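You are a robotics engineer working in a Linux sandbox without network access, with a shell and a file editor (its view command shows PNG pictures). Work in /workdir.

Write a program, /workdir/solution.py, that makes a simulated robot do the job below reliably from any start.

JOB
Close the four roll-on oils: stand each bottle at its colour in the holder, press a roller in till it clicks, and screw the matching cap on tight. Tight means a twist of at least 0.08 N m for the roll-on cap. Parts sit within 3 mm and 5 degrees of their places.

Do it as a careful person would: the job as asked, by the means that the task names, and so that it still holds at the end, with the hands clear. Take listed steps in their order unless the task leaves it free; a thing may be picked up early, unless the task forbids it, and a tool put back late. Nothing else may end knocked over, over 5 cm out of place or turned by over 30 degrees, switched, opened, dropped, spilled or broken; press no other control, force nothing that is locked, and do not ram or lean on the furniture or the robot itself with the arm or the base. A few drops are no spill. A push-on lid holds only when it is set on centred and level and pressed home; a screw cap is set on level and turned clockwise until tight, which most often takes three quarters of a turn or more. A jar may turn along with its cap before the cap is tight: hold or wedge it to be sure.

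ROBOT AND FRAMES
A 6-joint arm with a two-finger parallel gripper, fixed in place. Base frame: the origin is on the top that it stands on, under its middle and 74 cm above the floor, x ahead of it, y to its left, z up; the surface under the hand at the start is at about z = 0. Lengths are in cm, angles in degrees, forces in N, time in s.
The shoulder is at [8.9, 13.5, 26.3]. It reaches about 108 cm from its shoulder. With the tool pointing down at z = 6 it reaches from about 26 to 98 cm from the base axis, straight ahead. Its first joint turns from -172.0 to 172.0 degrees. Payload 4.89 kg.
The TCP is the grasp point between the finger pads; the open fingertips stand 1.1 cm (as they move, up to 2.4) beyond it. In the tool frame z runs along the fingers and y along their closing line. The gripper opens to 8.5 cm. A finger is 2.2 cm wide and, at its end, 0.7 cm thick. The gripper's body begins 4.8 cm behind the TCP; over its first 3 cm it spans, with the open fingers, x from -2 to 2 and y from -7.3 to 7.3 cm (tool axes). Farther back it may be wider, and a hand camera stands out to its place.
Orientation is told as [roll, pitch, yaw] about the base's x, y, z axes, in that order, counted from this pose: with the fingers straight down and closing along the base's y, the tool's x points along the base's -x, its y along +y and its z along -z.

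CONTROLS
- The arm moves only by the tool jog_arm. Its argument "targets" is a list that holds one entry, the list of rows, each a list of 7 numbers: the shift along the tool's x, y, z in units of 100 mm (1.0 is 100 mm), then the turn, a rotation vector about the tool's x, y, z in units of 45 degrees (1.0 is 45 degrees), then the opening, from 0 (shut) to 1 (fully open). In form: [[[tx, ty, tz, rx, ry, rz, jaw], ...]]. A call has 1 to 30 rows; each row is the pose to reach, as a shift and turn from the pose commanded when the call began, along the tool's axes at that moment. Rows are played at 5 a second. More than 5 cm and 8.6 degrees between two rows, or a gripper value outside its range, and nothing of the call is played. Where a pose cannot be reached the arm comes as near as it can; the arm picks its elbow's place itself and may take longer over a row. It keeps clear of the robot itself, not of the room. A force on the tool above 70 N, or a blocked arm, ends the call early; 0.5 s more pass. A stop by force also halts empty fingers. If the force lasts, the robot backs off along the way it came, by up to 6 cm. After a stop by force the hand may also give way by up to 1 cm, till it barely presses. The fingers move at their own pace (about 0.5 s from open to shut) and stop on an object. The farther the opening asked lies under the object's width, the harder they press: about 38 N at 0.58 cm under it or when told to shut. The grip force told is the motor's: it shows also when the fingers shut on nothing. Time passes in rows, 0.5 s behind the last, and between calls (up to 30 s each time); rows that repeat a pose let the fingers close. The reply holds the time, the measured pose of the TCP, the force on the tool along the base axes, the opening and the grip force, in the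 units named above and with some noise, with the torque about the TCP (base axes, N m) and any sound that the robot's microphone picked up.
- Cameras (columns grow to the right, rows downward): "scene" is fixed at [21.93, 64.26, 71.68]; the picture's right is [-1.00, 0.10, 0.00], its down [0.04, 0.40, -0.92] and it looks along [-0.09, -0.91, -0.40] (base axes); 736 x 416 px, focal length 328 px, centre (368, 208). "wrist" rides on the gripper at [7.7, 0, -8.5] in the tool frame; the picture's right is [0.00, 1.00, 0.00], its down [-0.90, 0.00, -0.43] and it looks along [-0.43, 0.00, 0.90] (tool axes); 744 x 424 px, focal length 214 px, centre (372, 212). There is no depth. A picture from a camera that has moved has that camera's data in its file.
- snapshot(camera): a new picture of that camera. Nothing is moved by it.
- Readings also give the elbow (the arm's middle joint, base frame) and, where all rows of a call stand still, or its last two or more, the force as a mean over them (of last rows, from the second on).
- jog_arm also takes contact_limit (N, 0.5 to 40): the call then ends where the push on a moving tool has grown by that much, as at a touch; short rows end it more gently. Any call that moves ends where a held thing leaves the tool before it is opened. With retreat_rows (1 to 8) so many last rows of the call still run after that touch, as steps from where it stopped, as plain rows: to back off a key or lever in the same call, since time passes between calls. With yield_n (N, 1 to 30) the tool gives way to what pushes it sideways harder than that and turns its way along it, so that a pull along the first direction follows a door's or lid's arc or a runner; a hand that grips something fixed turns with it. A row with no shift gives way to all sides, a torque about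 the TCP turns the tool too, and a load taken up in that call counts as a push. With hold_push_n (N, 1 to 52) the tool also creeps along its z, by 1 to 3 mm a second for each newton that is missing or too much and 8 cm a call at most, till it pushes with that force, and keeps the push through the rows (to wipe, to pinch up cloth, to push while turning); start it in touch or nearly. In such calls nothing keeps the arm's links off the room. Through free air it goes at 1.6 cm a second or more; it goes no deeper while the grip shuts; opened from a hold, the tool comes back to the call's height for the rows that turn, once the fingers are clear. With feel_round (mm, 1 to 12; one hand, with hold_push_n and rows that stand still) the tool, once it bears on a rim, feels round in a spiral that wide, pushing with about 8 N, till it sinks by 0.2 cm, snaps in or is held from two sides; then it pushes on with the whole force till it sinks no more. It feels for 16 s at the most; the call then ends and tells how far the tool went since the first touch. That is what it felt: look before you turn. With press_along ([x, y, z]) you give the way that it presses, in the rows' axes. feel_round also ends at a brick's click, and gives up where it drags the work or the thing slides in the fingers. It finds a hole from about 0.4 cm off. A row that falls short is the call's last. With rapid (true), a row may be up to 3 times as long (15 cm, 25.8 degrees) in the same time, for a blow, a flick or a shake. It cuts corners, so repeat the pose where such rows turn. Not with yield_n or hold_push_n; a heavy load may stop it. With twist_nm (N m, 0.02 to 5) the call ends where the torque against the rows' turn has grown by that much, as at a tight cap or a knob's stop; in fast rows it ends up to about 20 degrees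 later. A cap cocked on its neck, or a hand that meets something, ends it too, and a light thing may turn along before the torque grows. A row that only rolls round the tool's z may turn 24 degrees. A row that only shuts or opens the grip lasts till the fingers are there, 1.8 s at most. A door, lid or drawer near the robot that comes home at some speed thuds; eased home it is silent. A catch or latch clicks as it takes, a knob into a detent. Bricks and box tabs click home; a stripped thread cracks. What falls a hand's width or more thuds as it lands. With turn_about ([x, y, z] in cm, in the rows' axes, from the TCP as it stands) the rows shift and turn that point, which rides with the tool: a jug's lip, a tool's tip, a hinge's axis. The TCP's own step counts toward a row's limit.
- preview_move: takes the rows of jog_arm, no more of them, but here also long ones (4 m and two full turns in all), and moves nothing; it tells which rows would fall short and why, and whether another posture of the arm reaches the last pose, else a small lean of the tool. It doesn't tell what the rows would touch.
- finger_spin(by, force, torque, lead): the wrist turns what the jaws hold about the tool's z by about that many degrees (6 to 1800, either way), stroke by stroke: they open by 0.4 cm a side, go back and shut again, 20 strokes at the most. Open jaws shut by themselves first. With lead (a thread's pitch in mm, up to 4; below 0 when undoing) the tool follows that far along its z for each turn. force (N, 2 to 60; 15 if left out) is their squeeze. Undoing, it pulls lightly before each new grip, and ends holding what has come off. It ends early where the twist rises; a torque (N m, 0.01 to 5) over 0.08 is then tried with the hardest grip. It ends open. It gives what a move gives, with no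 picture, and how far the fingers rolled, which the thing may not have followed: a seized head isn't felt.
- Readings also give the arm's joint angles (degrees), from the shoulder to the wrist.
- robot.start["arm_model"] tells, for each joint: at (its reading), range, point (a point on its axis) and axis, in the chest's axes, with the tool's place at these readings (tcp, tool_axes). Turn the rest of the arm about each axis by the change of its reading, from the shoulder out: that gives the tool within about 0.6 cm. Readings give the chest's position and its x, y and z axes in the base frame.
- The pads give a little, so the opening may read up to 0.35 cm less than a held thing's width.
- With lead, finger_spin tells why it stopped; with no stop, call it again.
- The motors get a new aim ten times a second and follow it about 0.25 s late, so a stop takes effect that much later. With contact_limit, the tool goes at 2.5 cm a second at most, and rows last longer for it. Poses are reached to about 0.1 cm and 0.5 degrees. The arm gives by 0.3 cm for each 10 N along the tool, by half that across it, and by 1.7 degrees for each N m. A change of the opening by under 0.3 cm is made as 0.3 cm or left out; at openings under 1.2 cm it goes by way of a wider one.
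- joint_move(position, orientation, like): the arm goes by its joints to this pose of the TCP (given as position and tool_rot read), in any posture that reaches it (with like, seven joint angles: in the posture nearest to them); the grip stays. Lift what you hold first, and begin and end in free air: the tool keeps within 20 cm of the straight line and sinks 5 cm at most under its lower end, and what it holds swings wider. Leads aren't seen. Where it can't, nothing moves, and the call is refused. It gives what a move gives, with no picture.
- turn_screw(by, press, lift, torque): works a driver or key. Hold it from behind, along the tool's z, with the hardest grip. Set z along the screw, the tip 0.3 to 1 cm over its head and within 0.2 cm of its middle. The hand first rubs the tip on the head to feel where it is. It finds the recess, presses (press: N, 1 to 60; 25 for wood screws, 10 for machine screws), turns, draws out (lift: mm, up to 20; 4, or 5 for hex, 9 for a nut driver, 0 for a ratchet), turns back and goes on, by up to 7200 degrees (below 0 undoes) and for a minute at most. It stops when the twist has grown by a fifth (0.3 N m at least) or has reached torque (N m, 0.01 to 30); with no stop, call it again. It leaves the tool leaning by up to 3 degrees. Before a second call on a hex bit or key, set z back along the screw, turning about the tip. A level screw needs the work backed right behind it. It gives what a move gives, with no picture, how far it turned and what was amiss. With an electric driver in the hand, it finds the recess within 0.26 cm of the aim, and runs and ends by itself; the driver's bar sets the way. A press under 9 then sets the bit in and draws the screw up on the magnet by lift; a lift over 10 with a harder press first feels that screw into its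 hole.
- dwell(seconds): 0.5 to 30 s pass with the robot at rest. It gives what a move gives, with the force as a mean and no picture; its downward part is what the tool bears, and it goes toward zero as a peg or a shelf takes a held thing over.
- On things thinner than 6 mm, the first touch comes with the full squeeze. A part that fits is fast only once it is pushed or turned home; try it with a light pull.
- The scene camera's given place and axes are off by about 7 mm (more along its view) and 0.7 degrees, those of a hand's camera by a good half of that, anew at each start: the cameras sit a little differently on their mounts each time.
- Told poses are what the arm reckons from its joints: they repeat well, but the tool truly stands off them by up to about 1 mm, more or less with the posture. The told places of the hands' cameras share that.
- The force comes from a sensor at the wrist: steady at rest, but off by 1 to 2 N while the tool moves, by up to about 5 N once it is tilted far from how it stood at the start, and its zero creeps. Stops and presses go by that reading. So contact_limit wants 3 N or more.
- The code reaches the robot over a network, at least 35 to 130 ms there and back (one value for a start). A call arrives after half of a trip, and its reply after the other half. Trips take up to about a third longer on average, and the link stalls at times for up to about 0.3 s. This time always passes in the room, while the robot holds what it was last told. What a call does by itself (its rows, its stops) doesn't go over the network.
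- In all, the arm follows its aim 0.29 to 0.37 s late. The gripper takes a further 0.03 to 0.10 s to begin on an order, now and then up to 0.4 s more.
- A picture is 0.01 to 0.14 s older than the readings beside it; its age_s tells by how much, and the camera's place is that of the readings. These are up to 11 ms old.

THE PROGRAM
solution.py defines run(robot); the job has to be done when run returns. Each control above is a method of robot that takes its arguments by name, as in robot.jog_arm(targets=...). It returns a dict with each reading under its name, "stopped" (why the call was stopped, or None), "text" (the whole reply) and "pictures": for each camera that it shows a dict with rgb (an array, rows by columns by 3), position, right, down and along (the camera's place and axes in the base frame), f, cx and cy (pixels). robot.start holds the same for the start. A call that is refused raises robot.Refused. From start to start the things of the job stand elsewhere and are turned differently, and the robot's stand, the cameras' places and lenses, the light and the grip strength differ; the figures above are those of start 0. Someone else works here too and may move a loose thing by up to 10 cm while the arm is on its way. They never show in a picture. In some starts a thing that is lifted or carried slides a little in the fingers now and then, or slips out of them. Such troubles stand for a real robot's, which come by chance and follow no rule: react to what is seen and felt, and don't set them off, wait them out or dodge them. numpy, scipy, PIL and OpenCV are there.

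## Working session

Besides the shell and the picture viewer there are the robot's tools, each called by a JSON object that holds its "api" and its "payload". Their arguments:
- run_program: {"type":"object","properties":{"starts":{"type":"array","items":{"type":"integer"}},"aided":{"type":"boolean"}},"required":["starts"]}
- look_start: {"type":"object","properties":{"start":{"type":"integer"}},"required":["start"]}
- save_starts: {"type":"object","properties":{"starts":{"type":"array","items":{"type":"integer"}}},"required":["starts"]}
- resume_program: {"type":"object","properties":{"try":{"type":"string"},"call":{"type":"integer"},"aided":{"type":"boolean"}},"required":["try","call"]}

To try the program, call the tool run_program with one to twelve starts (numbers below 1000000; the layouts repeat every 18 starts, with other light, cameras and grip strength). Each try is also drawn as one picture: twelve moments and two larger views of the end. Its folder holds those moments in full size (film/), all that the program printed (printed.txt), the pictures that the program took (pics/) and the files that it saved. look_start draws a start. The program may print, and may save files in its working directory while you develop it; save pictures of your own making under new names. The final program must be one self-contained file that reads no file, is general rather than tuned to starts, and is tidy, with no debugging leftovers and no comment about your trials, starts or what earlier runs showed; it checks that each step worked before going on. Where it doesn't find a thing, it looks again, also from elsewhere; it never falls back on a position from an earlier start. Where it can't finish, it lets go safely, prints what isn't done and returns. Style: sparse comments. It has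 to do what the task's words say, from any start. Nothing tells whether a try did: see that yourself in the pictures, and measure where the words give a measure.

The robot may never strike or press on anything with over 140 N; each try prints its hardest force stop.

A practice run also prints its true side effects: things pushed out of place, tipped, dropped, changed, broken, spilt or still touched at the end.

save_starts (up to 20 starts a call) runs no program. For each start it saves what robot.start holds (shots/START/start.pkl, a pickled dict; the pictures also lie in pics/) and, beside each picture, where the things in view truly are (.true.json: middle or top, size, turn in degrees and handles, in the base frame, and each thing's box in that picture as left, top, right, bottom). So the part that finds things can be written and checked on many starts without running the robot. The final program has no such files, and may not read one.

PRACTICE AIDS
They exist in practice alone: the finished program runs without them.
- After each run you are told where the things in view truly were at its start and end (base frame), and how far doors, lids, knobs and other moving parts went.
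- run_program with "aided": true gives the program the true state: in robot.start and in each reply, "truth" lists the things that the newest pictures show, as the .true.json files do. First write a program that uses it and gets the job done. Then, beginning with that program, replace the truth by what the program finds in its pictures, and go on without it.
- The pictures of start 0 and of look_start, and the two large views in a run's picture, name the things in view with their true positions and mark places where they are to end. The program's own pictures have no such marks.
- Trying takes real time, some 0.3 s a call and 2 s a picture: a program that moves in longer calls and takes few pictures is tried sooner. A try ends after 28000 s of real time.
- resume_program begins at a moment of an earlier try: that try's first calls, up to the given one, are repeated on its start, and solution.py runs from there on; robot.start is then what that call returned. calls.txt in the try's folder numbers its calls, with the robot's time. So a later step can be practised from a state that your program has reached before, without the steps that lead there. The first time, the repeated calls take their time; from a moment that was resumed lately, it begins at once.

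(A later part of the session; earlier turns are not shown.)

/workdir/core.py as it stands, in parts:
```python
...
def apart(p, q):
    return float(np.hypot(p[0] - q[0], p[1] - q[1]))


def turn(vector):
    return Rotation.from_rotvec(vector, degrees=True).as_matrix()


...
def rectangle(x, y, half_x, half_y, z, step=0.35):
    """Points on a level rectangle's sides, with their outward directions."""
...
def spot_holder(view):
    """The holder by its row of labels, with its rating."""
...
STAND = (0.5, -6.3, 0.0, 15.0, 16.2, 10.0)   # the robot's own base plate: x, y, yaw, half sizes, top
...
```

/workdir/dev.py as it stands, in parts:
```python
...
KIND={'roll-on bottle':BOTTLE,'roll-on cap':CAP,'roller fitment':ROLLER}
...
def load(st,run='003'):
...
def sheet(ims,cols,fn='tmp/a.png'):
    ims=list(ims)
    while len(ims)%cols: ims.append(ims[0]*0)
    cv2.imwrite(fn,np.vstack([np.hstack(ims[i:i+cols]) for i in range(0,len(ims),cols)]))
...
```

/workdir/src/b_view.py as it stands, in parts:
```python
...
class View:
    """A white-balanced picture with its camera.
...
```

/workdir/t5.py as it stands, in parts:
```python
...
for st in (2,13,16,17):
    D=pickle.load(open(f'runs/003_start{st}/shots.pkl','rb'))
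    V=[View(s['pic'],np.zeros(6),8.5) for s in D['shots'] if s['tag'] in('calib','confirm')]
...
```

```bash
cd /workdir && cat src/m_arm.py exp3.py dev.py show.py
```

```text
# ---------------------------------------------------------------- the arm

FULL_GAP = 8.5
CAMERA_OUT = 7.7


def tip_reach(gap):
    """How far the fingertips stand beyond the TCP at this opening."""
    return np.sqrt(5.75 ** 2 - (3.7 - (FULL_GAP - gap) / 2) ** 2) - 3.3


def tip_corners(position, axes, gap):
    corners = [(x, side * gap / 2, tip_reach(gap)) for x in (-1.1, 1.1) for side in (-1, 1)]
    return np.array(corners) @ axes.T + position


class Trouble(Exception):
    """A step did not go as planned; the job goes on from a fresh look."""


class Arm:
    """Moves the tool through poses given as position, yaw and lean."""

    def __init__(self, robot):
        self.robot = robot
        self.mount = np.zeros(6)
        self.jaw = FULL_GAP
        self.model = {k: np.array(v, float) for k, v in robot.start["arm_model"].items()}
        self.chest = np.array(robot.start["chest position"], float)
        self.column = at_height(self.chest + self.model["point"][0], 0.0)
        self.offset = abs((self.model["tcp"] - self.model["point"][0]) @ self.model["axis"][1])
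        self.note(robot.start)

    def note(self, reply):
        self.reply = reply
        self.position = np.array(reply["position"], float)
        self.axes = Rotation.from_euler("xyz", reply["tool_rot"], degrees=True).as_matrix() @ TOOL_DOWN
        self.gap = float(reply["finger_gap"])
        self.joints = np.array(reply["joint angles"], float)
        self.force = np.array(reply["ft_force"], float)
        middle = self.joints[0] - self.joints[6]
        self.yaw = middle + wrap(bearing(self.axes[:, 1]) - 90 - middle)
        self.lean = float(np.degrees(np.arctan2(-self.axes[:, 2] @ heading(self.yaw), -self.axes[2, 2])))
        return reply

    def swing(self, p):
        """The first joint's angle with the tool upright over p: the yaw of an unturned wrist."""
        d = np.asarray(p)[:2] - self.column[:2]
        return bearing(d) - np.degrees(np.arcsin(self.offset / max(np.hypot(*d), self.offset + 1)))

    def wrist_yaw(self, p, yaw):
        return self.swing(p) + wrap(yaw - self.swing(p))

    def rows(self, poses, jaw, step, spin):
        rows, last = [], np.array([*self.position, self.yaw, self.lean])
        for pose in poses:
            change = pose - last
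            count = int(np.ceil(max(np.linalg.norm(change[:3]) / step, np.hypot(*change[3:]) / spin, 1)))
            rows += [last + change * k / count for k in range(1, count + 1)]
            last = pose
        return rows

    def row(self, pose, jaw):
        shift = self.axes.T @ (pose[:3] - self.position) / 10
        rotation = Rotation.from_matrix(self.axes.T @ tool(*pose[3:])).as_rotvec(degrees=True) / 45
        return [float(v) for v in (*shift, *rotation, np.clip(jaw / FULL_GAP, 0, 1))]

    def follow(self, poses, jaw=None, step=4.0, spin=7.5, rest=1, **options):
        """Goes through the poses (x, y, z, yaw, lean); returns why it stopped early, or None."""
        self.jaw = self.jaw if jaw is None else jaw
        path = self.rows([np.array(p, float) for p in poses], self.jaw, step, spin)
        path += path[-1:] * rest
        while path:
            count = len(path) if len(path) <= 30 else 20
            now, path = path[:count], path[count:]
            self.note(self.robot.jog_arm(targets=[[self.row(p, self.jaw) for p in now]], **options))
            if self.reply["stopped"]:
                return self.reply["stopped"]
        return None

    def pose(self, position=None, yaw=None, lean=None):
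        position = self.position if position is None else position
        return np.array([*position, self.yaw if yaw is None else yaw, self.lean if lean is None else lean])

    def move(self, position=None, yaw=None, lean=None, **options):
        return self.follow([self.pose(position, yaw, lean)], **options)

    def look(self):
        return View(self.robot.snapshot(camera="wrist")["pictures"]["wrist"], self.mount, tip_corners(self.position, self.axes, self.gap))


import pickle
KIND={'roll-on bottle':BOTTLE,'roll-on cap':CAP,'roller fitment':ROLLER}
def run(robot):
    np.set_printoptions(suppress=True, precision=2)
    a = Arm(robot); shots = []; last = {}
    def snap(tag, cam='wrist'):
        r = robot.snapshot(camera=cam); last['truth'] = r.get('truth')
        shots.append(dict(tag=tag, pic=r['pictures'][cam], truth=r.get('truth'), mount=a.mount.copy(), reply={k: v for k, v in a.reply.items() if k not in ('pictures', 'truth')}))
        pickle.dump(shots, open('shots.pkl', 'wb'))
        return View(r['pictures'][cam], a.mount, a.gap)
    def say(tag):
        r = a.reply; extra = [l for l in r['text'].split('\n') if not l.startswith(('time_s', 'position', 'tool_rot', 'ft_f', 'wrist_t', 'finger_', 'joint', 'elbow', 'chest'))]
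        print(tag, r['position'], r['ft_force'], r['wrist_torque'], r['finger_gap'], r['finger_force'], r['stopped'], extra)
    def go(p, yaw, lean=0, hi=13, **kw):
        hi = max(p[2], a.position[2], hi); y = a.wrist_yaw(p, yaw)
        s = a.follow([a.pose(at_height(a.position, hi)), a.pose(at_height(p, hi), y, lean), a.pose(p, y, lean)], **kw)
        if s: print('stopped', s)
    def over(t, yaw, z, lean=0, ahead=2.0, **kw):
        go(at_height(t + heading(yaw) * (CAMERA_OUT - ahead), z), yaw, lean, **kw)
    def truth(name, p):
        return min((t for t in last['truth'] if t['name'] == name), key=lambda t: np.linalg.norm(np.array(t['centre']) - p))
    def best(V, p0, yaws):
        c = [fit_part(V, replace(p0, yaw=y)) for y in yaws]
        return min(c, key=lambda p: np.mean([np.mean(np.minimum(np.abs(find_edges(v.map(p.colour), *outline(v, p)[1:], 3)[0]), 1.5)) for v in V]))
    r, h = spot_holder(View(robot.start['pictures']['wrist'], a.mount, 8.5))
    V = []
    for dy, z, ah in ((0, 12, 2), (-90, 11, -2), (-180, 12, 0)):
        over(h.place([0, 1, 0]), h.yaw + dy + (12 if dy == -180 else 0), z, 0, ah); V.append(snap('calib'))
    h, a.mount, e = fit_holder(V, h, a.mount, True); print(h, a.mount, e)
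    # bottle
    b = Part(BOTTLE, 'purple', np.array([59.0, -20, 3.5]), -11)
    go([59, -20, 11.5], -11, jaw=4.5); b = fit_part([snap('b')], b); print(b.centre, b.yaw, truth('roll-on bottle', b.centre))
    go(at_height(b.centre, 6.0), b.yaw, hi=0); a.move(jaw=1.8, rest=3); say('grip'); snap('bg')
    pk = h.pocket('purple')
    go(at_height(pk, 10.0), h.yaw - 90, hi=11); v = snap('bin'); h2, _, e = fit_holder([v], h, a.mount); print('pocket', pk, h2.pocket('purple'), e)
    pk = h2.pocket('purple'); a.move(at_height(pk, 9.4)); say('above')
    a.move(at_height(pk, 5.5), step=0.4, contact_limit=5); say('in')
    a.move(jaw=4.5, rest=2); say('open'); a.move(at_height(pk, 12)); snap('bdone'); print(truth('roll-on bottle', pk))
    W = np.array([58.0, -8.0, 0]); wy = a.swing(W)
    for name, c0, col, lean in (('roller fitment', [28, -22, .75], 'white', 63), ('roll-on cap', [43, -20, 1.2], 'purple', 57)):
        k = KIND[name]; c0 = np.array(c0, float)
        over(c0, a.swing(c0), 6, jaw=8.5); v1 = snap('p1'); t = truth(name, c0)
        go(at_height(t['centre'], 6), a.swing(c0) - 40); v2 = snap('p2')
        p = best([v1, v2], Part(k, col, at_height(t['centre'], k.lying_height), 0, k.lying_tilt), range(0, 360, 30)); print(p.centre, p.yaw)
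        if k is CAP:
            ends = [np.mean([sample(v.map('white'), v.project(p.place([[0, 0, s * 1.65]]))) for v in (v2,)]) for s in (-1, 1)]; print(ends)
            if ends[1] < ends[0]: p.yaw += 180
        go(at_height(p.centre, 6), p.yaw, jaw=k.width + 1.6); snap('p3'); a.move(at_height(p.centre, 2.6)); a.move(jaw=k.width - .6, rest=3); say('grip'); snap('p4')
        go(at_height(W, 2.65), wy, hi=13); snap('p5'); a.move(jaw=k.width + 1.6, rest=2); a.move(at_height(W, 6)); v = snap('p6')
        p = fit_part([v], replace(p, centre=at_height(W, k.lying_height), yaw=wy)); print(p.centre, p.yaw, truth(name, W))
        R = tool(p.yaw, lean); corner = at_height(p.centre + heading(p.yaw) * (0.4 if k is ROLLER else 0.1), 0.2); g = corner - R @ [-1.1, 0, 2.4]
        a.move(g - 3 * R[:, 2] + UP, p.yaw, lean); snap('p7'); a.move(g, step=1, contact_limit=5); say('tilt'); snap('p7s', 'scene')
        a.move(jaw=k.width - .6, rest=3); say('grip'); snap('p8')
        foot = R.T @ (p.place([0, 0, -k.length / 2]) - g)
        l2 = lean - k.lying_tilt; R2 = tool(wy, l2); g2 = at_height(W, 0.05) - R2 @ foot; print('g2', g2)
        a.follow([a.pose(g + 4 * UP), a.pose(g2 + 4 * UP, wy, l2), a.pose(g2 + UP, wy, l2)]); snap('p9'); snap('p9s', 'scene')
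        a.move(g2 - 0.3 * UP, step=0.3, contact_limit=3); say('stand'); a.move(jaw=k.width + 1.6, rest=2); say('open')
        a.follow([a.pose(a.position - 3 * R2[:, 2] + UP), a.pose(at_height(W, 8), wy, 0)]); v = snap('p10')
        p = fit_part([v], Part(k, col, at_height(W, k.length / 2))); print(p.centre, truth(name, W))
        z = 3.4 if k is ROLLER else 3.7
        a.move(at_height(p.centre, z)); a.move(jaw=k.width - .6, rest=3); say('grip'); snap('p11')
        top = 7.3 + z
        go(at_height(pk, top + 2.5), h.yaw - 90, hi=14); snap('p12')
        a.move(at_height(pk, top - 3), step=0.3, contact_limit=4); say('touch'); snap('p13')
        if k is ROLLER:
            for f in (8, 15, 25, 35):
                a.move(rest=6, hold_push_n=f); say('push%d' % f)
            a.move(jaw=3.0, rest=2); say('open'); a.move(at_height(pk, 15)); snap('p14'); print(truth(name, at_height(pk, 8)))
        else:
            a.move(rest=6, hold_push_n=4); say('push')
            for i in range(2):
                a.note(robot.finger_spin(by=540, force=15, torque=0.12, lead=2.5)); say('spin'); snap('spin'); print(truth(name, at_height(pk, 8)))
            a.move(at_height(pk, 17), jaw=4.5); snap('p14')
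from core import *
import pickle,os,time
np.set_printoptions(suppress=True,linewidth=200,precision=2)
KIND={'roll-on bottle':BOTTLE,'roll-on cap':CAP,'roller fitment':ROLLER}
def mkview(s,m):
    r=s['reply']; R=Rotation.from_euler('xyz',r['tool_rot'],degrees=True).as_matrix()@TOOL_DOWN
    return View(s['pic'],m,tip_corners(np.array(r['position']),R,r['finger_gap']))
def load(st,run='003'):
    D=pickle.load(open(f'runs/{run}_start{st}/shots.pkl','rb'))
    fn=f'tmp/cal_{run}_{st}.pkl'
    if not os.path.exists(fn):
        V=[mkview(s,np.zeros(6)) for s in D['shots'] if s['tag'] in('calib','confirm')]
        h,m,e=fit_holder(V,Holder(*D['holder']),np.zeros(6),True)
        pickle.dump(((h.x,h.y,h.yaw,h.colours),m,e),open(fn,'wb'))
    h,m,e=pickle.load(open(fn,'rb'))
    for s in D['shots']: s['view']=mkview(s,m)
    return D,Holder(*h),m
def colour_of(v,c):
    px=v.project(np.array([c]))
    return max(COLOURS,key=lambda k:sample(v.map(k),px)[0])
def overlay(v,part,k=6,r=None,size=240,extra=None):
    _,px,n=outline(v,part,2.5); c=np.round((px.max(0)+px.min(0))/2).astype(int)
    r=r or int(np.abs(px-c).max()+6)
    im=cv2.copyMakeBorder(np.clip(v.rgb,0,255).astype(np.uint8)[:,:,::-1],200,200,200,200,0)
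    c=np.clip(c,-100,v.size+100); r=min(r,99)
    crop=cv2.resize(im[c[1]-r+200:c[1]+r+200,c[0]-r+200:c[0]+r+200],(size,size),interpolation=cv2.INTER_CUBIC)
    k=size/(2*r)
    for p in px: cv2.circle(crop,tuple(np.round(((p-c+r+0.5)*k-0.5)).astype(int)),1,(0,255,255) if part.kind is not ROLLER else (0,0,255),-1)
    if extra: cv2.putText(crop,extra,(3,12),0,0.45,(255,255,0),1)
    return crop
def sheet(ims,cols,fn='tmp/a.png'):
    ims=list(ims)
    while len(ims)%cols: ims.append(ims[0]*0)
    cv2.imwrite(fn,np.vstack([np.hstack(ims[i:i+cols]) for i in range(0,len(ims),cols)]))
def truth_part(t,v):
    k=KIND[t['name']]; c=np.array(t['centre'],float)
    return Part(k,'white' if k is ROLLER else colour_of(v,c),c,t['yaw'],t['tilt'])
import pickle,sys,cv2,numpy as np
S=pickle.load(open(sys.argv[1]+'/shots.pkl','rb'))
tags=sys.argv[2].split(',')
ims=[]
for i,s in enumerate(S):
    if s['tag'] in tags or str(i) in tags:
        im=s['pic']['rgb'][:,:,::-1]
        if im.shape[0]==424: im=cv2.resize(im[150:350,272:472],(300,300),interpolation=cv2.INTER_CUBIC)
        else: im=cv2.resize(im[:300,300:600],(300,300))
        im=im.copy(); cv2.putText(im,'%d %s'%(i,s['tag']),(3,14),0,.5,(255,255,0),1); ims.append(im)
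while len(ims)%5: ims.append(ims[0]*0)
cv2.imwrite('tmp/a.png',np.vstack([np.hstack(ims[i:i+5]) for i in range(0,len(ims),5)]))
```

```bash
cd /workdir && cat runs/004_start1/printed.txt | cut -c1-330; ls runs; ls runs/004_start1; cat t10.py; python3 -c "
import pickle,numpy as np
s=pickle.load(open('shots/0/start.pkl','rb'))
print({k:v for k,v in s.items() if k!='pictures'})"
```

```text
Holder(x=np.float64(40.06552735704872), y=np.float64(-28.413073095776106), yaw=np.float64(0.058269109748172974), colours=('orange', 'green', 'pink', 'purple')) [ 0.11 -0.22  1.42  0.07 -0.32 -0.09] 0.16869213134654376
[ 58.93 -19.88   3.5 ] -10.493132995624155 {'name': 'roll-on bottle', 'centre': [58.8, -20.0, 3.5], 'size': [2.4, 2.4, 7.0], 'yaw': -101.0, 'tilt': 0, 'foot_top_z': [0.0, 7.0]}
grip [58.9, -19.92, 6.01] [0.4, 0.2, -0.2] [-0.05, 0.05, 0.01] 2.39 20.4 None ['mean force: [0.46, 0.07, 0.24]']
pocket [ 49.37 -28.9    0.  ] [ 49.35 -28.89   0.  ] 0.13345083230885058
above [49.35, -28.91, 9.39] [0.0, 0.2, -0.4] [-0.02, 0.0, -0.01] 2.39 20.6 None []
in [49.35, -28.91, 6.6] [-0.1, -0.3, 0.7] [0.03, 0.01, -0.01] 2.39 20.5 stopped in row 9: the force on the tool changed by as much as was asked; the commanded pose now lies on the row's line, as far along as the tool got ["stopped in row 9: the force on the tool changed by as much as was asked; the commanded pose now lies on the
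open [49.37, -28.78, 6.61] [-0.1, 0.1, 0.2] [-0.02, -0.04, -0.01] 4.52 0.0 None ['mean force: [0.18, -0.04, 0.11]']
{'name': 'roll-on bottle', 'centre': [49.3, -29.0, 4.1], 'size': [2.4, 2.4, 7.0], 'yaw': -180.0, 'tilt': 0, 'foot_top_z': [0.6, 7.6]}
[ 27.56 -22.02   0.75] 208.22056204380232
grip [27.55, -22.04, 2.58] [0.5, 0.2, 0.2] [-0.03, 0.05, 0.0] 1.51 33.9 None ['mean force: [0.49, 0.31, 0.19]']
[58.09 -8.07  0.75] -24.240216980027594 {'name': 'roller fitment', 'centre': [58.1, -8.2, 0.7], 'size': [1.6, 1.6, 2.2], 'yaw': 42.0, 'tilt': 97, 'foot_top_z': [-0.4, 1.8]}
tilt [59.93, -8.91, 2.26] [1.0, -0.4, 0.0] [0.03, 0.06, -0.04] 2.99 0.1 None []
grip [59.94, -8.91, 2.26] [1.0, -0.3, 0.3] [0.0, 0.03, -0.02] 1.33 18.2 None ['mean force: [1.08, -0.02, 0.1]']
g2 [56.39 -7.3   2.99]
stand [56.42, -7.29, 2.99] [0.3, 1.4, 0.9] [-0.17, 0.03, -0.09] 1.33 18.0 stopped in row 6: the force on the tool changed by as much as was asked; the commanded pose now lies on the row's line, as far along as the tool got ["stopped in row 6: the force on the tool changed by as much as was asked; the commanded pose now lies on t
open [56.42, -7.29, 2.99] [0.5, 1.4, -0.1] [-0.17, 0.01, -0.09] 3.04 0.0 None ['mean force: [0.42, 1.43, 0.15]']
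[58.02 -7.83  1.1 ] {'name': 'roller fitment', 'centre': [58.0, -7.9, 1.1], 'size': [1.6, 1.6, 2.2], 'yaw': 143.0, 'tilt': 0, 'foot_top_z': [0.0, 2.3]}
grip [58.04, -7.81, 3.45] [0.0, -0.1, -0.3] [0.02, 0.0, 0.0] 1.33 20.4 None ['mean force: [0.36, 0.01, 0.04]']
touch [49.35, -28.93, 10.45] [0.2, -0.3, 0.0] [0.02, 0.04, -0.01] 1.33 20.5 stopped in row 12: the force on the tool changed by as much as was asked; the commanded pose now lies on the row's line, as far along as the tool got ["stopped in row 12: the force on the tool changed by as much as was asked; the commanded pose now lies 
push8 [49.4, -28.97, 10.41] [-1.0, 0.4, 7.7] [0.02, 0.18, -0.01] 1.33 20.1 None ['mean force: [-1.5, 0.14, 8.29]']
push15 [49.41, -28.97, 10.35] [-0.9, 0.8, 13.9] [-0.02, 0.1, -0.01] 1.33 19.9 None ['mean force: [-1.19, 0.6, 13.75]']
push25 [49.42, -29.02, 10.13] [-4.6, 1.2, 24.8] [0.05, 0.24, 0.0] 1.33 19.5 None ['mean force: [-4.13, 1.11, 22.62]', 'heard: snap']
push35 [49.44, -29.07, 10.11] [-6.7, 2.3, 35.3] [0.13, 0.3, 0.01] 1.33 20.0 None ['mean force: [-6.69, 2.66, 34.78]']
open [49.35, -28.88, 8.79] [0.5, 0.2, 0.2] [-0.02, 0.06, -0.01] 3.04 0.2 None ['mean force: [0.51, 0.04, 0.06]']
{'name': 'roller fitment', 'centre': [49.3, -29.0, 8.0], 'size': [1.6, 1.6, 2.2], 'yaw': 76.0, 'tilt': 0, 'foot_top_z': [6.9, 9.2]}
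[ 43.47 -19.45   1.2 ] -23.63099911253199
[np.float32(84.01468), np.float32(137.62259)]
grip [43.52, -19.53, 2.56] [0.6, -0.1, 0.2] [0.02, 0.07, -0.01] 2.31 19.5 None ['mean force: [0.38, -0.28, 0.2]']
[57.59 -8.53  1.2 ] -23.372411977371765 {'name': 'roll-on cap', 'centre': [57.5, -8.7, 1.1], 'size': [2.4, 2.4, 3.3], 'yaw': -113.0, 'tilt': 90, 'foot_top_z': [-0.5, 2.8]}
tilt [59.0, -9.11, 2.42] [1.1, -0.3, 0.3] [0.02, 0.06, -0.02] 4.03 0.0 None []
grip [59.01, -9.11, 2.4] [0.9, -0.3, 0.5] [-0.01, 0.02, -0.03] 2.29 20.0 None ['mean force: [0.85, -0.44, 0.24]']
g2 [56.87 -7.51  3.21]
stand [56.92, -7.54, 3.28] [0.4, 1.1, 1.0] [-0.12, 0.04, -0.06] 2.29 19.9 stopped in row 6: the force on the tool changed by as much as was asked; the commanded pose now lies on the row's line, as far along as the tool got ["stopped in row 6: the force on the tool changed by as much as was asked; the commanded pose now lies on t
open [56.92, -7.54, 3.28] [0.2, 1.1, 0.7] [-0.11, 0.05, -0.05] 4.03 0.1 None ['mean force: [0.4, 1.01, 0.29]']
[58.08 -7.92  1.65] {'name': 'roll-on cap', 'centre': [58.0, -8.0, 1.7], 'size': [2.4, 2.4, 3.3], 'yaw': -159.0, 'tilt': 0, 'foot_top_z': [0.0, 3.3]}
grip [58.05, -7.89, 3.66] [0.1, 0.1, 0.0] [0.0, 0.03, -0.01] 2.29 19.9 None ['mean force: [0.36, -0.01, 0.03]']
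touch [49.47, -28.9, 11.37] [0.1, 0.3, 0.9] [-0.03, 0.01, 0.0] 2.29 19.9 stopped in row 10: the force on the tool changed by as much as was asked; the commanded pose now lies on the row's line, as far along as the tool got ["stopped in row 10: the force on the tool changed by as much as was asked; the commanded pose now lies on 
push [49.44, -28.89, 11.37] [-0.1, 0.3, 2.9] [-0.01, 0.02, 0.0] 2.29 19.6 None ['mean force: [0.28, 0.06, 3.81]']
spin [49.38, -28.87, 10.92] [0.6, -0.1, -0.2] [0.02, 0.09, 0.0] 3.51 0.1 None ['mean force: [0.25, -0.14, -0.12]', 'fingers rolled: 540.0', 'strokes: 5']
{'name': 'roll-on cap', 'centre': [49.3, -29.0, 8.0], 'size': [2.4, 2.4, 3.3], 'yaw': -44.0, 'tilt': 0, 'foot_top_z': [6.3, 9.6]}
spin [49.31, -28.92, 10.83] [0.3, -0.4, 0.4] [0.07, 0.05, -0.01] 3.51 0.0 the twist at the wrist rose to the torque asked for ['mean force: [0.58, -0.39, 0.15]', 'fingers rolled: 61.0', 'strokes: 3', 'stopped: the twist at the wrist rose to the torque asked for']
{'name': 'roll-on cap', 'centre': [49.3, -29.0, 7.9], 'size': [2.4, 2.4, 3.3], 'yaw': -153.0, 'tilt': 0, 'foot_top_z': [6.3, 9.6]}
002_start12
003_start11
003_start13
003_start16
003_start17
003_start2
003_start7
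004_start1
005_start1
calls.txt
film
film.png
pics
printed.txt
shots.pkl
solution.py
from dev import *
for st in (2,13,16,11,17,7):
    D,h,m=load(st)
    b=Bench(h); V=[s['view'] for s in D['shots'] if s['tag'] in('survey',)]
    t=time.time(); b.card=spot_card(V,h); b.block=spot_block(V); t1=time.time()-t
    L=[t for t in D['things'] if 'leaflet' in t['name']]
    print(st,'card',b.card,[(at_height(l['centre'],0)+turn([0,0,l['yaw']])@[0,-9.65,0],wrap(l['yaw']-180)) for l in L[:1]],'block',np.round(b.block,1) if b.block else None,round(t1,1))
    t=time.time(); b.scan(V); print('  scan',round(time.time()-t,1),'missing',[(k.name,c) for k,c in b.missing()])
    o=[]
    for p in b.parts:
        T=[t for t in D['things'] if KIND.get(t['name']) is p.kind]; t=min(T,key=lambda t:apart(t['centre'],p.centre))
        o.append('%s%s %.2f e%.2f%s'%(p.colour[:2],p.kind.name[0],p.rating,apart(t['centre'],p.centre),'' if abs(t['tilt']-p.tilt)<5 else ' TILT'))
    print('  ',' | '.join(o))
{'stopped': None, 'text': 'time_s: 0.0\nposition: [52.31, 3.83, 33.81]\ntool_rot: [0.0, 0.0, 0.0]\nft_force: [0.0, 0.0, 0.0]\nwrist_torque: [0.0, 0.0, 0.0]\nfinger_gap: 8.51\nfinger_force: 0.1\njoint angles: [-12.0, -4.3, 0.0, 110.1, 105.7, 90.0, -12.0]\nelbow: [2.99, 1.39, 68.69]\nchest position: [0.01, 0.01, 26.3]\nchest axes: [[1.0, 0.0, 0.0], [0.0, 1.0, 0.0], [0.0, 0.0, 1.0]]', 'time_s': 0.0, 'position': [52.31, 3.83, 33.81], 'tool_rot': [0.0, 0.0, 0.0], 'ft_force': [0.0, 0.0, 0.0], 'wrist_torque': [0.0, 0.0, 0.0], 'finger_gap': 8.51, 'finger_force': 0.1, 'joint angles': [-12.0, -4.3, 0.0, 110.1, 105.7, 90.0, -12.0], 'elbow': [2.99, 1.39, 68.69], 'chest position': [0.01, 0.01, 26.3], 'chest axes': [[1.0, 0.0, 0.0], [0.0, 1.0, 0.0], [0.0, 0.0, 1.0]], 'arm_model': {'at': [-12.01, -4.35, 0.0, 110.11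, 105.75, 89.98, -12.02], 'range': [[-170.0, 170.0], [-95.0, 112.0], [0.0, 0.0], [2.0, 164.0], [-66.0, 273.0], [-170.0, 170.0], [-175.0, 175.0]], 'point': [[6.0, 0.0, 0.0], [8.87, 13.5, 0.0], [8.87, 13.5, 0.0], [3.0, 1.35, 42.38], [39.89, -6.5, 31.73], [42.54, 5.93, 31.73], [52.32, 3.85, 21.73]], 'axis': [[0.0, 0.0, 1.0], [0.2081, 0.9781, 0.0], [0.0, 0.0, 0.0], [0.2081, 0.9781, 0.0], [-0.2081, -0.9781, 0.0], [-0.9781, 0.2081, 0.0003], [-0.0003, 0.0003, -1.0]], 'slides': [False, False, False, False, False, False, False], 'tcp': [52.31, 3.85, 7.52], 'tool_axes': [[-1.0, -0.0001, 0.0003], [-0.0001, 1.0, 0.0003], [-0.0003, 0.0003, -1.0]]}}
```

View /workdir/start0/pics/000_scene.png

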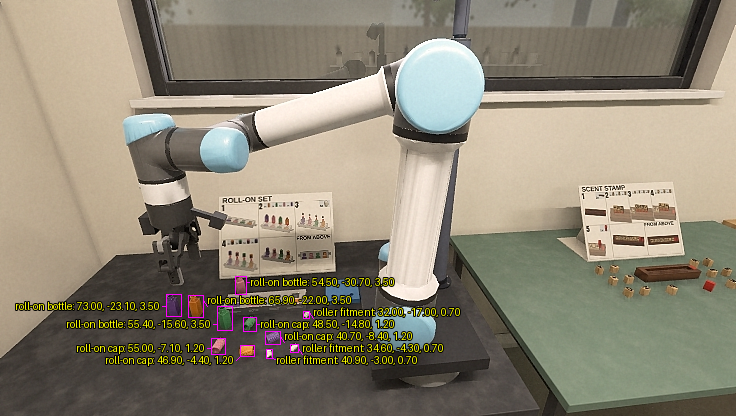

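View /workdir/start0/pics/000_wrist.png

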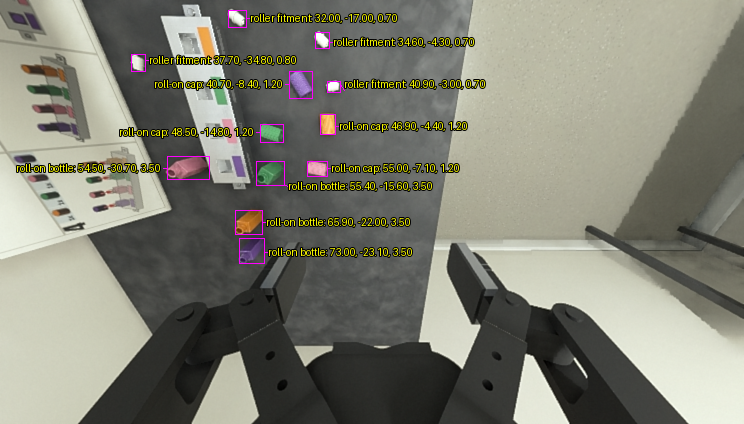

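```bash
cd /workdir && ls shots/0 shots/0/pics; python3 - <<'E'
import json,glob
for f in sorted(glob.glob('shots/0/pics/*.true.json')):
    d=json.load(open(f)); print(f, type(d))
    L=d if isinstance(d,list) else d.get('things',d)
    for t in L: print('  ',t)
E
cat runs/004_start1/calls.txt | head -20; cat exp2.py | head -60
```

```text
shots/0:
pics
start.pkl

shots/0/pics:
000_scene.json
000_scene.png
000_scene.true.json
000_wrist.json
000_wrist.png
000_wrist.true.json
shots/0/pics/000_scene.true.json <class 'dict'>
   {'name': 'roll-on bottle', 'centre': [73.0, -23.1, 3.5], 'size': [2.4, 2.4, 7.0], 'yaw': 2.0, 'tilt': 0, 'foot_top_z': [0.0, 7.0], 'box': [166, 294, 181, 316]}
   {'name': 'roll-on bottle', 'centre': [54.5, -30.7, 3.5], 'size': [2.4, 2.4, 7.0], 'yaw': -56.0, 'tilt': 0, 'foot_top_z': [0.0, 7.0], 'box': [235, 276, 246, 294]}
   {'name': 'roll-on bottle', 'centre': [55.4, -15.6, 3.5], 'size': [2.4, 2.4, 7.0], 'yaw': -126.0, 'tilt': 0, 'foot_top_z': [0.0, 7.0], 'box': [217, 306, 232, 330]}
   {'name': 'roll-on bottle', 'centre': [65.9, -22.0, 3.5], 'size': [2.4, 2.4, 7.0], 'yaw': -7.0, 'tilt': 0, 'foot_top_z': [0.0, 7.0], 'box': [188, 295, 203, 317]}
   {'name': 'roller fitment', 'centre': [32.0, -17.0, 0.7], 'size': [1.6, 1.6, 2.2], 'yaw': -9.0, 'tilt': 97, 'foot_top_z': [-0.4, 1.8], 'box': [303, 311, 309, 318]}
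   {'name': 'roll-on cap', 'centre': [40.7, -8.4, 1.2], 'size': [2.4, 2.4, 3.3], 'yaw': -151.0, 'tilt': 90, 'foot_top_z': [0.0, 2.4], 'box': [265, 331, 280, 344]}
   {'name': 'roller fitment', 'centre': [40.9, -3.0, 0.7], 'size': [1.6, 1.6, 2.2], 'yaw': 172.0, 'tilt': 97, 'foot_top_z': [-0.4, 1.8], 'box': [266, 349, 272, 358]}
   {'name': 'roll-on cap', 'centre': [55.0, -7.1, 1.2], 'size': [2.4, 2.4, 3.3], 'yaw': 79.0, 'tilt': 90, 'foot_top_z': [0.0, 2.4], 'box': [211, 338, 225, 354]}
   {'name': 'roller fitment', 'centre': [34.6, -4.3, 0.7], 'size': [1.6, 1.6, 2.2], 'yaw': 115.0, 'tilt': 97, 'foot_top_z': [-0.4, 1.8], 'box': [290, 344, 298, 352]}
   {'name': 'roll-on cap', 'centre': [48.5, -14.8, 1.2], 'size': [2.4, 2.4, 3.3], 'yaw': 72.0, 'tilt': 90, 'foot_top_z': [0.0, 2.4], 'box': [243, 317, 256, 331]}
   {'name': 'roller fitment', 'centre': [37.7, -34.8, 0.8], 'size': [1.6, 1.6, 2.2], 'yaw': -119.0, 'tilt': 97, 'foot_top_z': [-0.4, 2.0]}
   {'name': 'roll-on cap', 'centre': [46.9, -4.4, 1.2], 'size': [2.4, 2.4, 3.3], 'yaw': -180.0, 'tilt': 90, 'foot_top_z': [0.0, 2.4], 'box': [240, 345, 254, 356]}
shots/0/pics/000_wrist.true.json <class 'dict'>
   {'name': 'roll-on bottle', 'centre': [73.0, -23.1, 3.5], 'size': [2.4, 2.4, 7.0], 'yaw': 2.0, 'tilt': 0, 'foot_top_z': [0.0, 7.0], 'box': [239, 238, 264, 263]}
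   {'name': 'roll-on bottle', 'centre': [54.5, -30.7, 3.5], 'size': [2.4, 2.4, 7.0], 'yaw': -56.0, 'tilt': 0, 'foot_top_z': [0.0, 7.0], 'box': [167, 156, 209, 179]}
   {'name': 'roll-on bottle', 'centre': [55.4, -15.6, 3.5], 'size': [2.4, 2.4, 7.0], 'yaw': -126.0, 'tilt': 0, 'foot_top_z': [0.0, 7.0], 'box': [256, 161, 284, 185]}
   {'name': 'roll-on bottle', 'centre': [65.9, -22.0, 3.5], 'size': [2.4, 2.4, 7.0], 'yaw': -7.0, 'tilt': 0, 'foot_top_z': [0.0, 7.0], 'box': [235, 210, 262, 234]}
   {'name': 'roller fitment', 'centre': [32.0, -17.0, 0.7], 'size': [1.6, 1.6, 2.2], 'yaw': -9.0, 'tilt': 97, 'foot_top_z': [-0.4, 1.8], 'box': [228, 10, 246, 27]}
   {'name': 'roll-on cap', 'centre': [40.7, -8.4, 1.2], 'size': [2.4, 2.4, 3.3], 'yaw': -151.0, 'tilt': 90, 'foot_top_z': [0.0, 2.4], 'box': [289, 71, 312, 98]}
   {'name': 'roller fitment', 'centre': [40.9, -3.0, 0.7], 'size': [1.6, 1.6, 2.2], 'yaw': 172.0, 'tilt': 97, 'foot_top_z': [-0.4, 1.8], 'box': [327, 81, 340, 92]}
   {'name': 'roll-on cap', 'centre': [55.0, -7.1, 1.2], 'size': [2.4, 2.4, 3.3], 'yaw': 79.0, 'tilt': 90, 'foot_top_z': [0.0, 2.4], 'box': [307, 161, 327, 176]}
   {'name': 'roller fitment', 'centre': [34.6, -4.3, 0.7], 'size': [1.6, 1.6, 2.2], 'yaw': 115.0, 'tilt': 97, 'foot_top_z': [-0.4, 1.8], 'box': [315, 32, 329, 48]}
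   {'name': 'roll-on cap', 'centre': [48.5, -14.8, 1.2], 'size': [2.4, 2.4, 3.3], 'yaw': 72.0, 'tilt': 90, 'foot_top_z': [0.0, 2.4], 'box': [260, 124, 283, 142]}
   {'name': 'roller fitment', 'centre': [37.7, -34.8, 0.8], 'size': [1.6, 1.6, 2.2], 'yaw': -119.0, 'tilt': 97, 'foot_top_z': [-0.4, 2.0], 'box': [131, 54, 145, 71]}
   {'name': 'roll-on cap', 'centre': [46.9, -4.4, 1.2], 'size': [2.4, 2.4, 3.3], 'yaw': -180.0, 'tilt': 90, 'foot_top_z': [0.0, 2.4], 'box': [320, 114, 335, 134]}
1 2.9 s jog_arm
2 3.0 s snapshot
3 6.7 s jog_arm
4 6.7 s snapshot
5 10.2 s jog_arm
6 10.3 s snapshot
7 15.9 s jog_arm
8 15.9 s snapshot
9 17.6 s jog_arm
10 19.7 s jog_arm
11 19.8 s snapshot
12 23.5 s jog_arm
13 23.5 s snapshot
14 24.6 s jog_arm
15 27.1 s jog_arm
16 28.4 s jog_arm
17 29.6 s jog_arm
18 29.7 s snapshot
19 32.1 s jog_arm
20 32.2 s snapshot
import pickle
def run(robot):
    a = Arm(robot); shots = []
    def snap(tag):
        r = robot.snapshot(camera='wrist')
        shots.append(dict(tag=tag, pic=r['pictures']['wrist'], truth=r.get('truth'), reply={k: v for k, v in a.reply.items() if k not in ('pictures', 'truth')}))
        return View(r['pictures']['wrist'], a.mount, a.gap)
    def over(t, yaw, z, lean=0, ahead=2.0):
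        p = at_height(t + heading(yaw) * (CAMERA_OUT - ahead), z)
        y = np.clip(a.wrist_yaw(p, yaw), a.swing(p) - 168, a.swing(p) + 168)
        hi = max(z, a.position[2], 12)
        s = a.follow([a.pose(at_height(a.position, hi)), a.pose(at_height(p, hi), y, lean), a.pose(p, y, lean)])
        if s: print('stopped', s)
    cands = [spot_holder(View(robot.start['pictures'][c], a.mount, 8.5 if c == 'wrist' else None)) for c in ('wrist', 'scene')]
    r, h = max(cands, key=lambda c: c[0])
    a.move(at_height(a.position, 34))
    over(h.place([0, 6, 0]), h.yaw - 90 + 45, 24)
    r, h = spot_holder(snap('confirm')); print(r, h)
    c = h.place([0, 1, 0])
    for dy, z, lean, ah in ((0, 11, 0, 2), (-90, 11, 0, -2), (-180, 11, 0, -2), (-180, 16, 15, 2), (-90, 16, -20, 8), (0, 18, 20, -4), (90, 11, 0, 2), (45, 18, -15, 6)):
        over(c, h.yaw + dy, z, lean, ah); snap('calib')
    for x, y in ((-24, 6), (-2, 8), (22, 6)):
        p = h.place([x, y, 0]); over(p, a.swing(p), 22, ahead=4); snap('survey')
    seen = {}
    for s in shots:
        for t in s['truth']: seen[tuple(t['centre'])] = t
    things = [t for t in seen.values() if t['name'] in ('roll-on bottle', 'roll-on cap', 'roller fitment')]
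    things.sort(key=lambda t: t['centre'][0] - t['centre'][1])
    tall = [t['centre'] for t in things if 'bottle' in t['name']]
    for t in things:
        p = np.array(t['centre'])
        z = 11 if min(apart(p, q) for q in tall) < 16 else 6
        for dy in (0, 70):
            over(p, a.swing(p) + dy, z); snap(('part', t['name'], t['centre']))
    pickle.dump(dict(shots=shots, holder=(h.x, h.y, h.yaw, h.colours), things=list(seen.values())), open('shots.pkl', 'wb'))
```

```bash
cd /workdir && cat > layouts.py <<'E'
from dev import *
import json,glob
def layout(st):
    T={}
    for f in sorted(glob.glob(f'shots/{st}/pics/*.true.json')):
        d=json.load(open(f)); L=d.get('things',d)
        for t in L: T[(t['name'],tuple(t['centre']))]=t
    for f in glob.glob(f'runs/003_start{st}/shots.pkl'):
        for t in pickle.load(open(f,'rb'))['things']:
            if not any(k[0]==t['name'] and apart(k[1],t['centre'])<6 for k in T): T[(t['name'],tuple(t['centre']))]=t
    s=pickle.load(open(f'shots/{st}/start.pkl','rb'))
    r,h=max([spot_holder(View(s['pictures'][c],np.zeros(6))) for c in('wrist','scene')],key=lambda c:c[0])
    return list(T.values()),h,s
if __name__=='__main__':
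    ims=[]
    for st in range(18):
        if st==9: continue
        T,h,s=layout(st); k=3
        im=np.full((330,330,3),40,np.uint8); P=lambda p:(int((p[0]+5)*k),int((25-p[1])*k))
        def box(x,y,yaw,a,b,c):
            pts=[P(np.array([x,y,0])+turn([0,0,yaw])@[i*a,j*b,0]) for i,j in((1,1),(1,-1),(-1,-1),(-1,1))]; cv2.polylines(im,[np.array(pts)],True,c,1)
        box(*STAND[:5],(120,120,120))
        if h: box(h.x,h.y,h.yaw,12.5,3.5,(255,255,255))
        for t in T:
            c=t['centre']
            if t['name'] in KIND: cv2.circle(im,P(c),4 if 'roller' not in t['name'] else 2,{'roll-on bottle':(0,0,255),'roll-on cap':(0,255,0),'roller fitment':(255,255,255)}[t['name']],-1)
            elif 'leaf' in t['name']: box(c[0],c[1],t['yaw'],21,9.6,(0,255,255))
            else: box(c[0],c[1],t['yaw'],t['size'][0]/2,t['size'][1]/2,(255,128,0))
        cv2.drawMarker(im,P(s['position']),(255,0,255),0,8); cv2.putText(im,str(st),(300,20),0,.5,(255,255,0),1)
        cv2.rectangle(im,(0,0),(329,329),(90,90,90)); ims.append(im)
    sheet(ims,5)
E
python3 layouts.py
```

```text
(no output)
```

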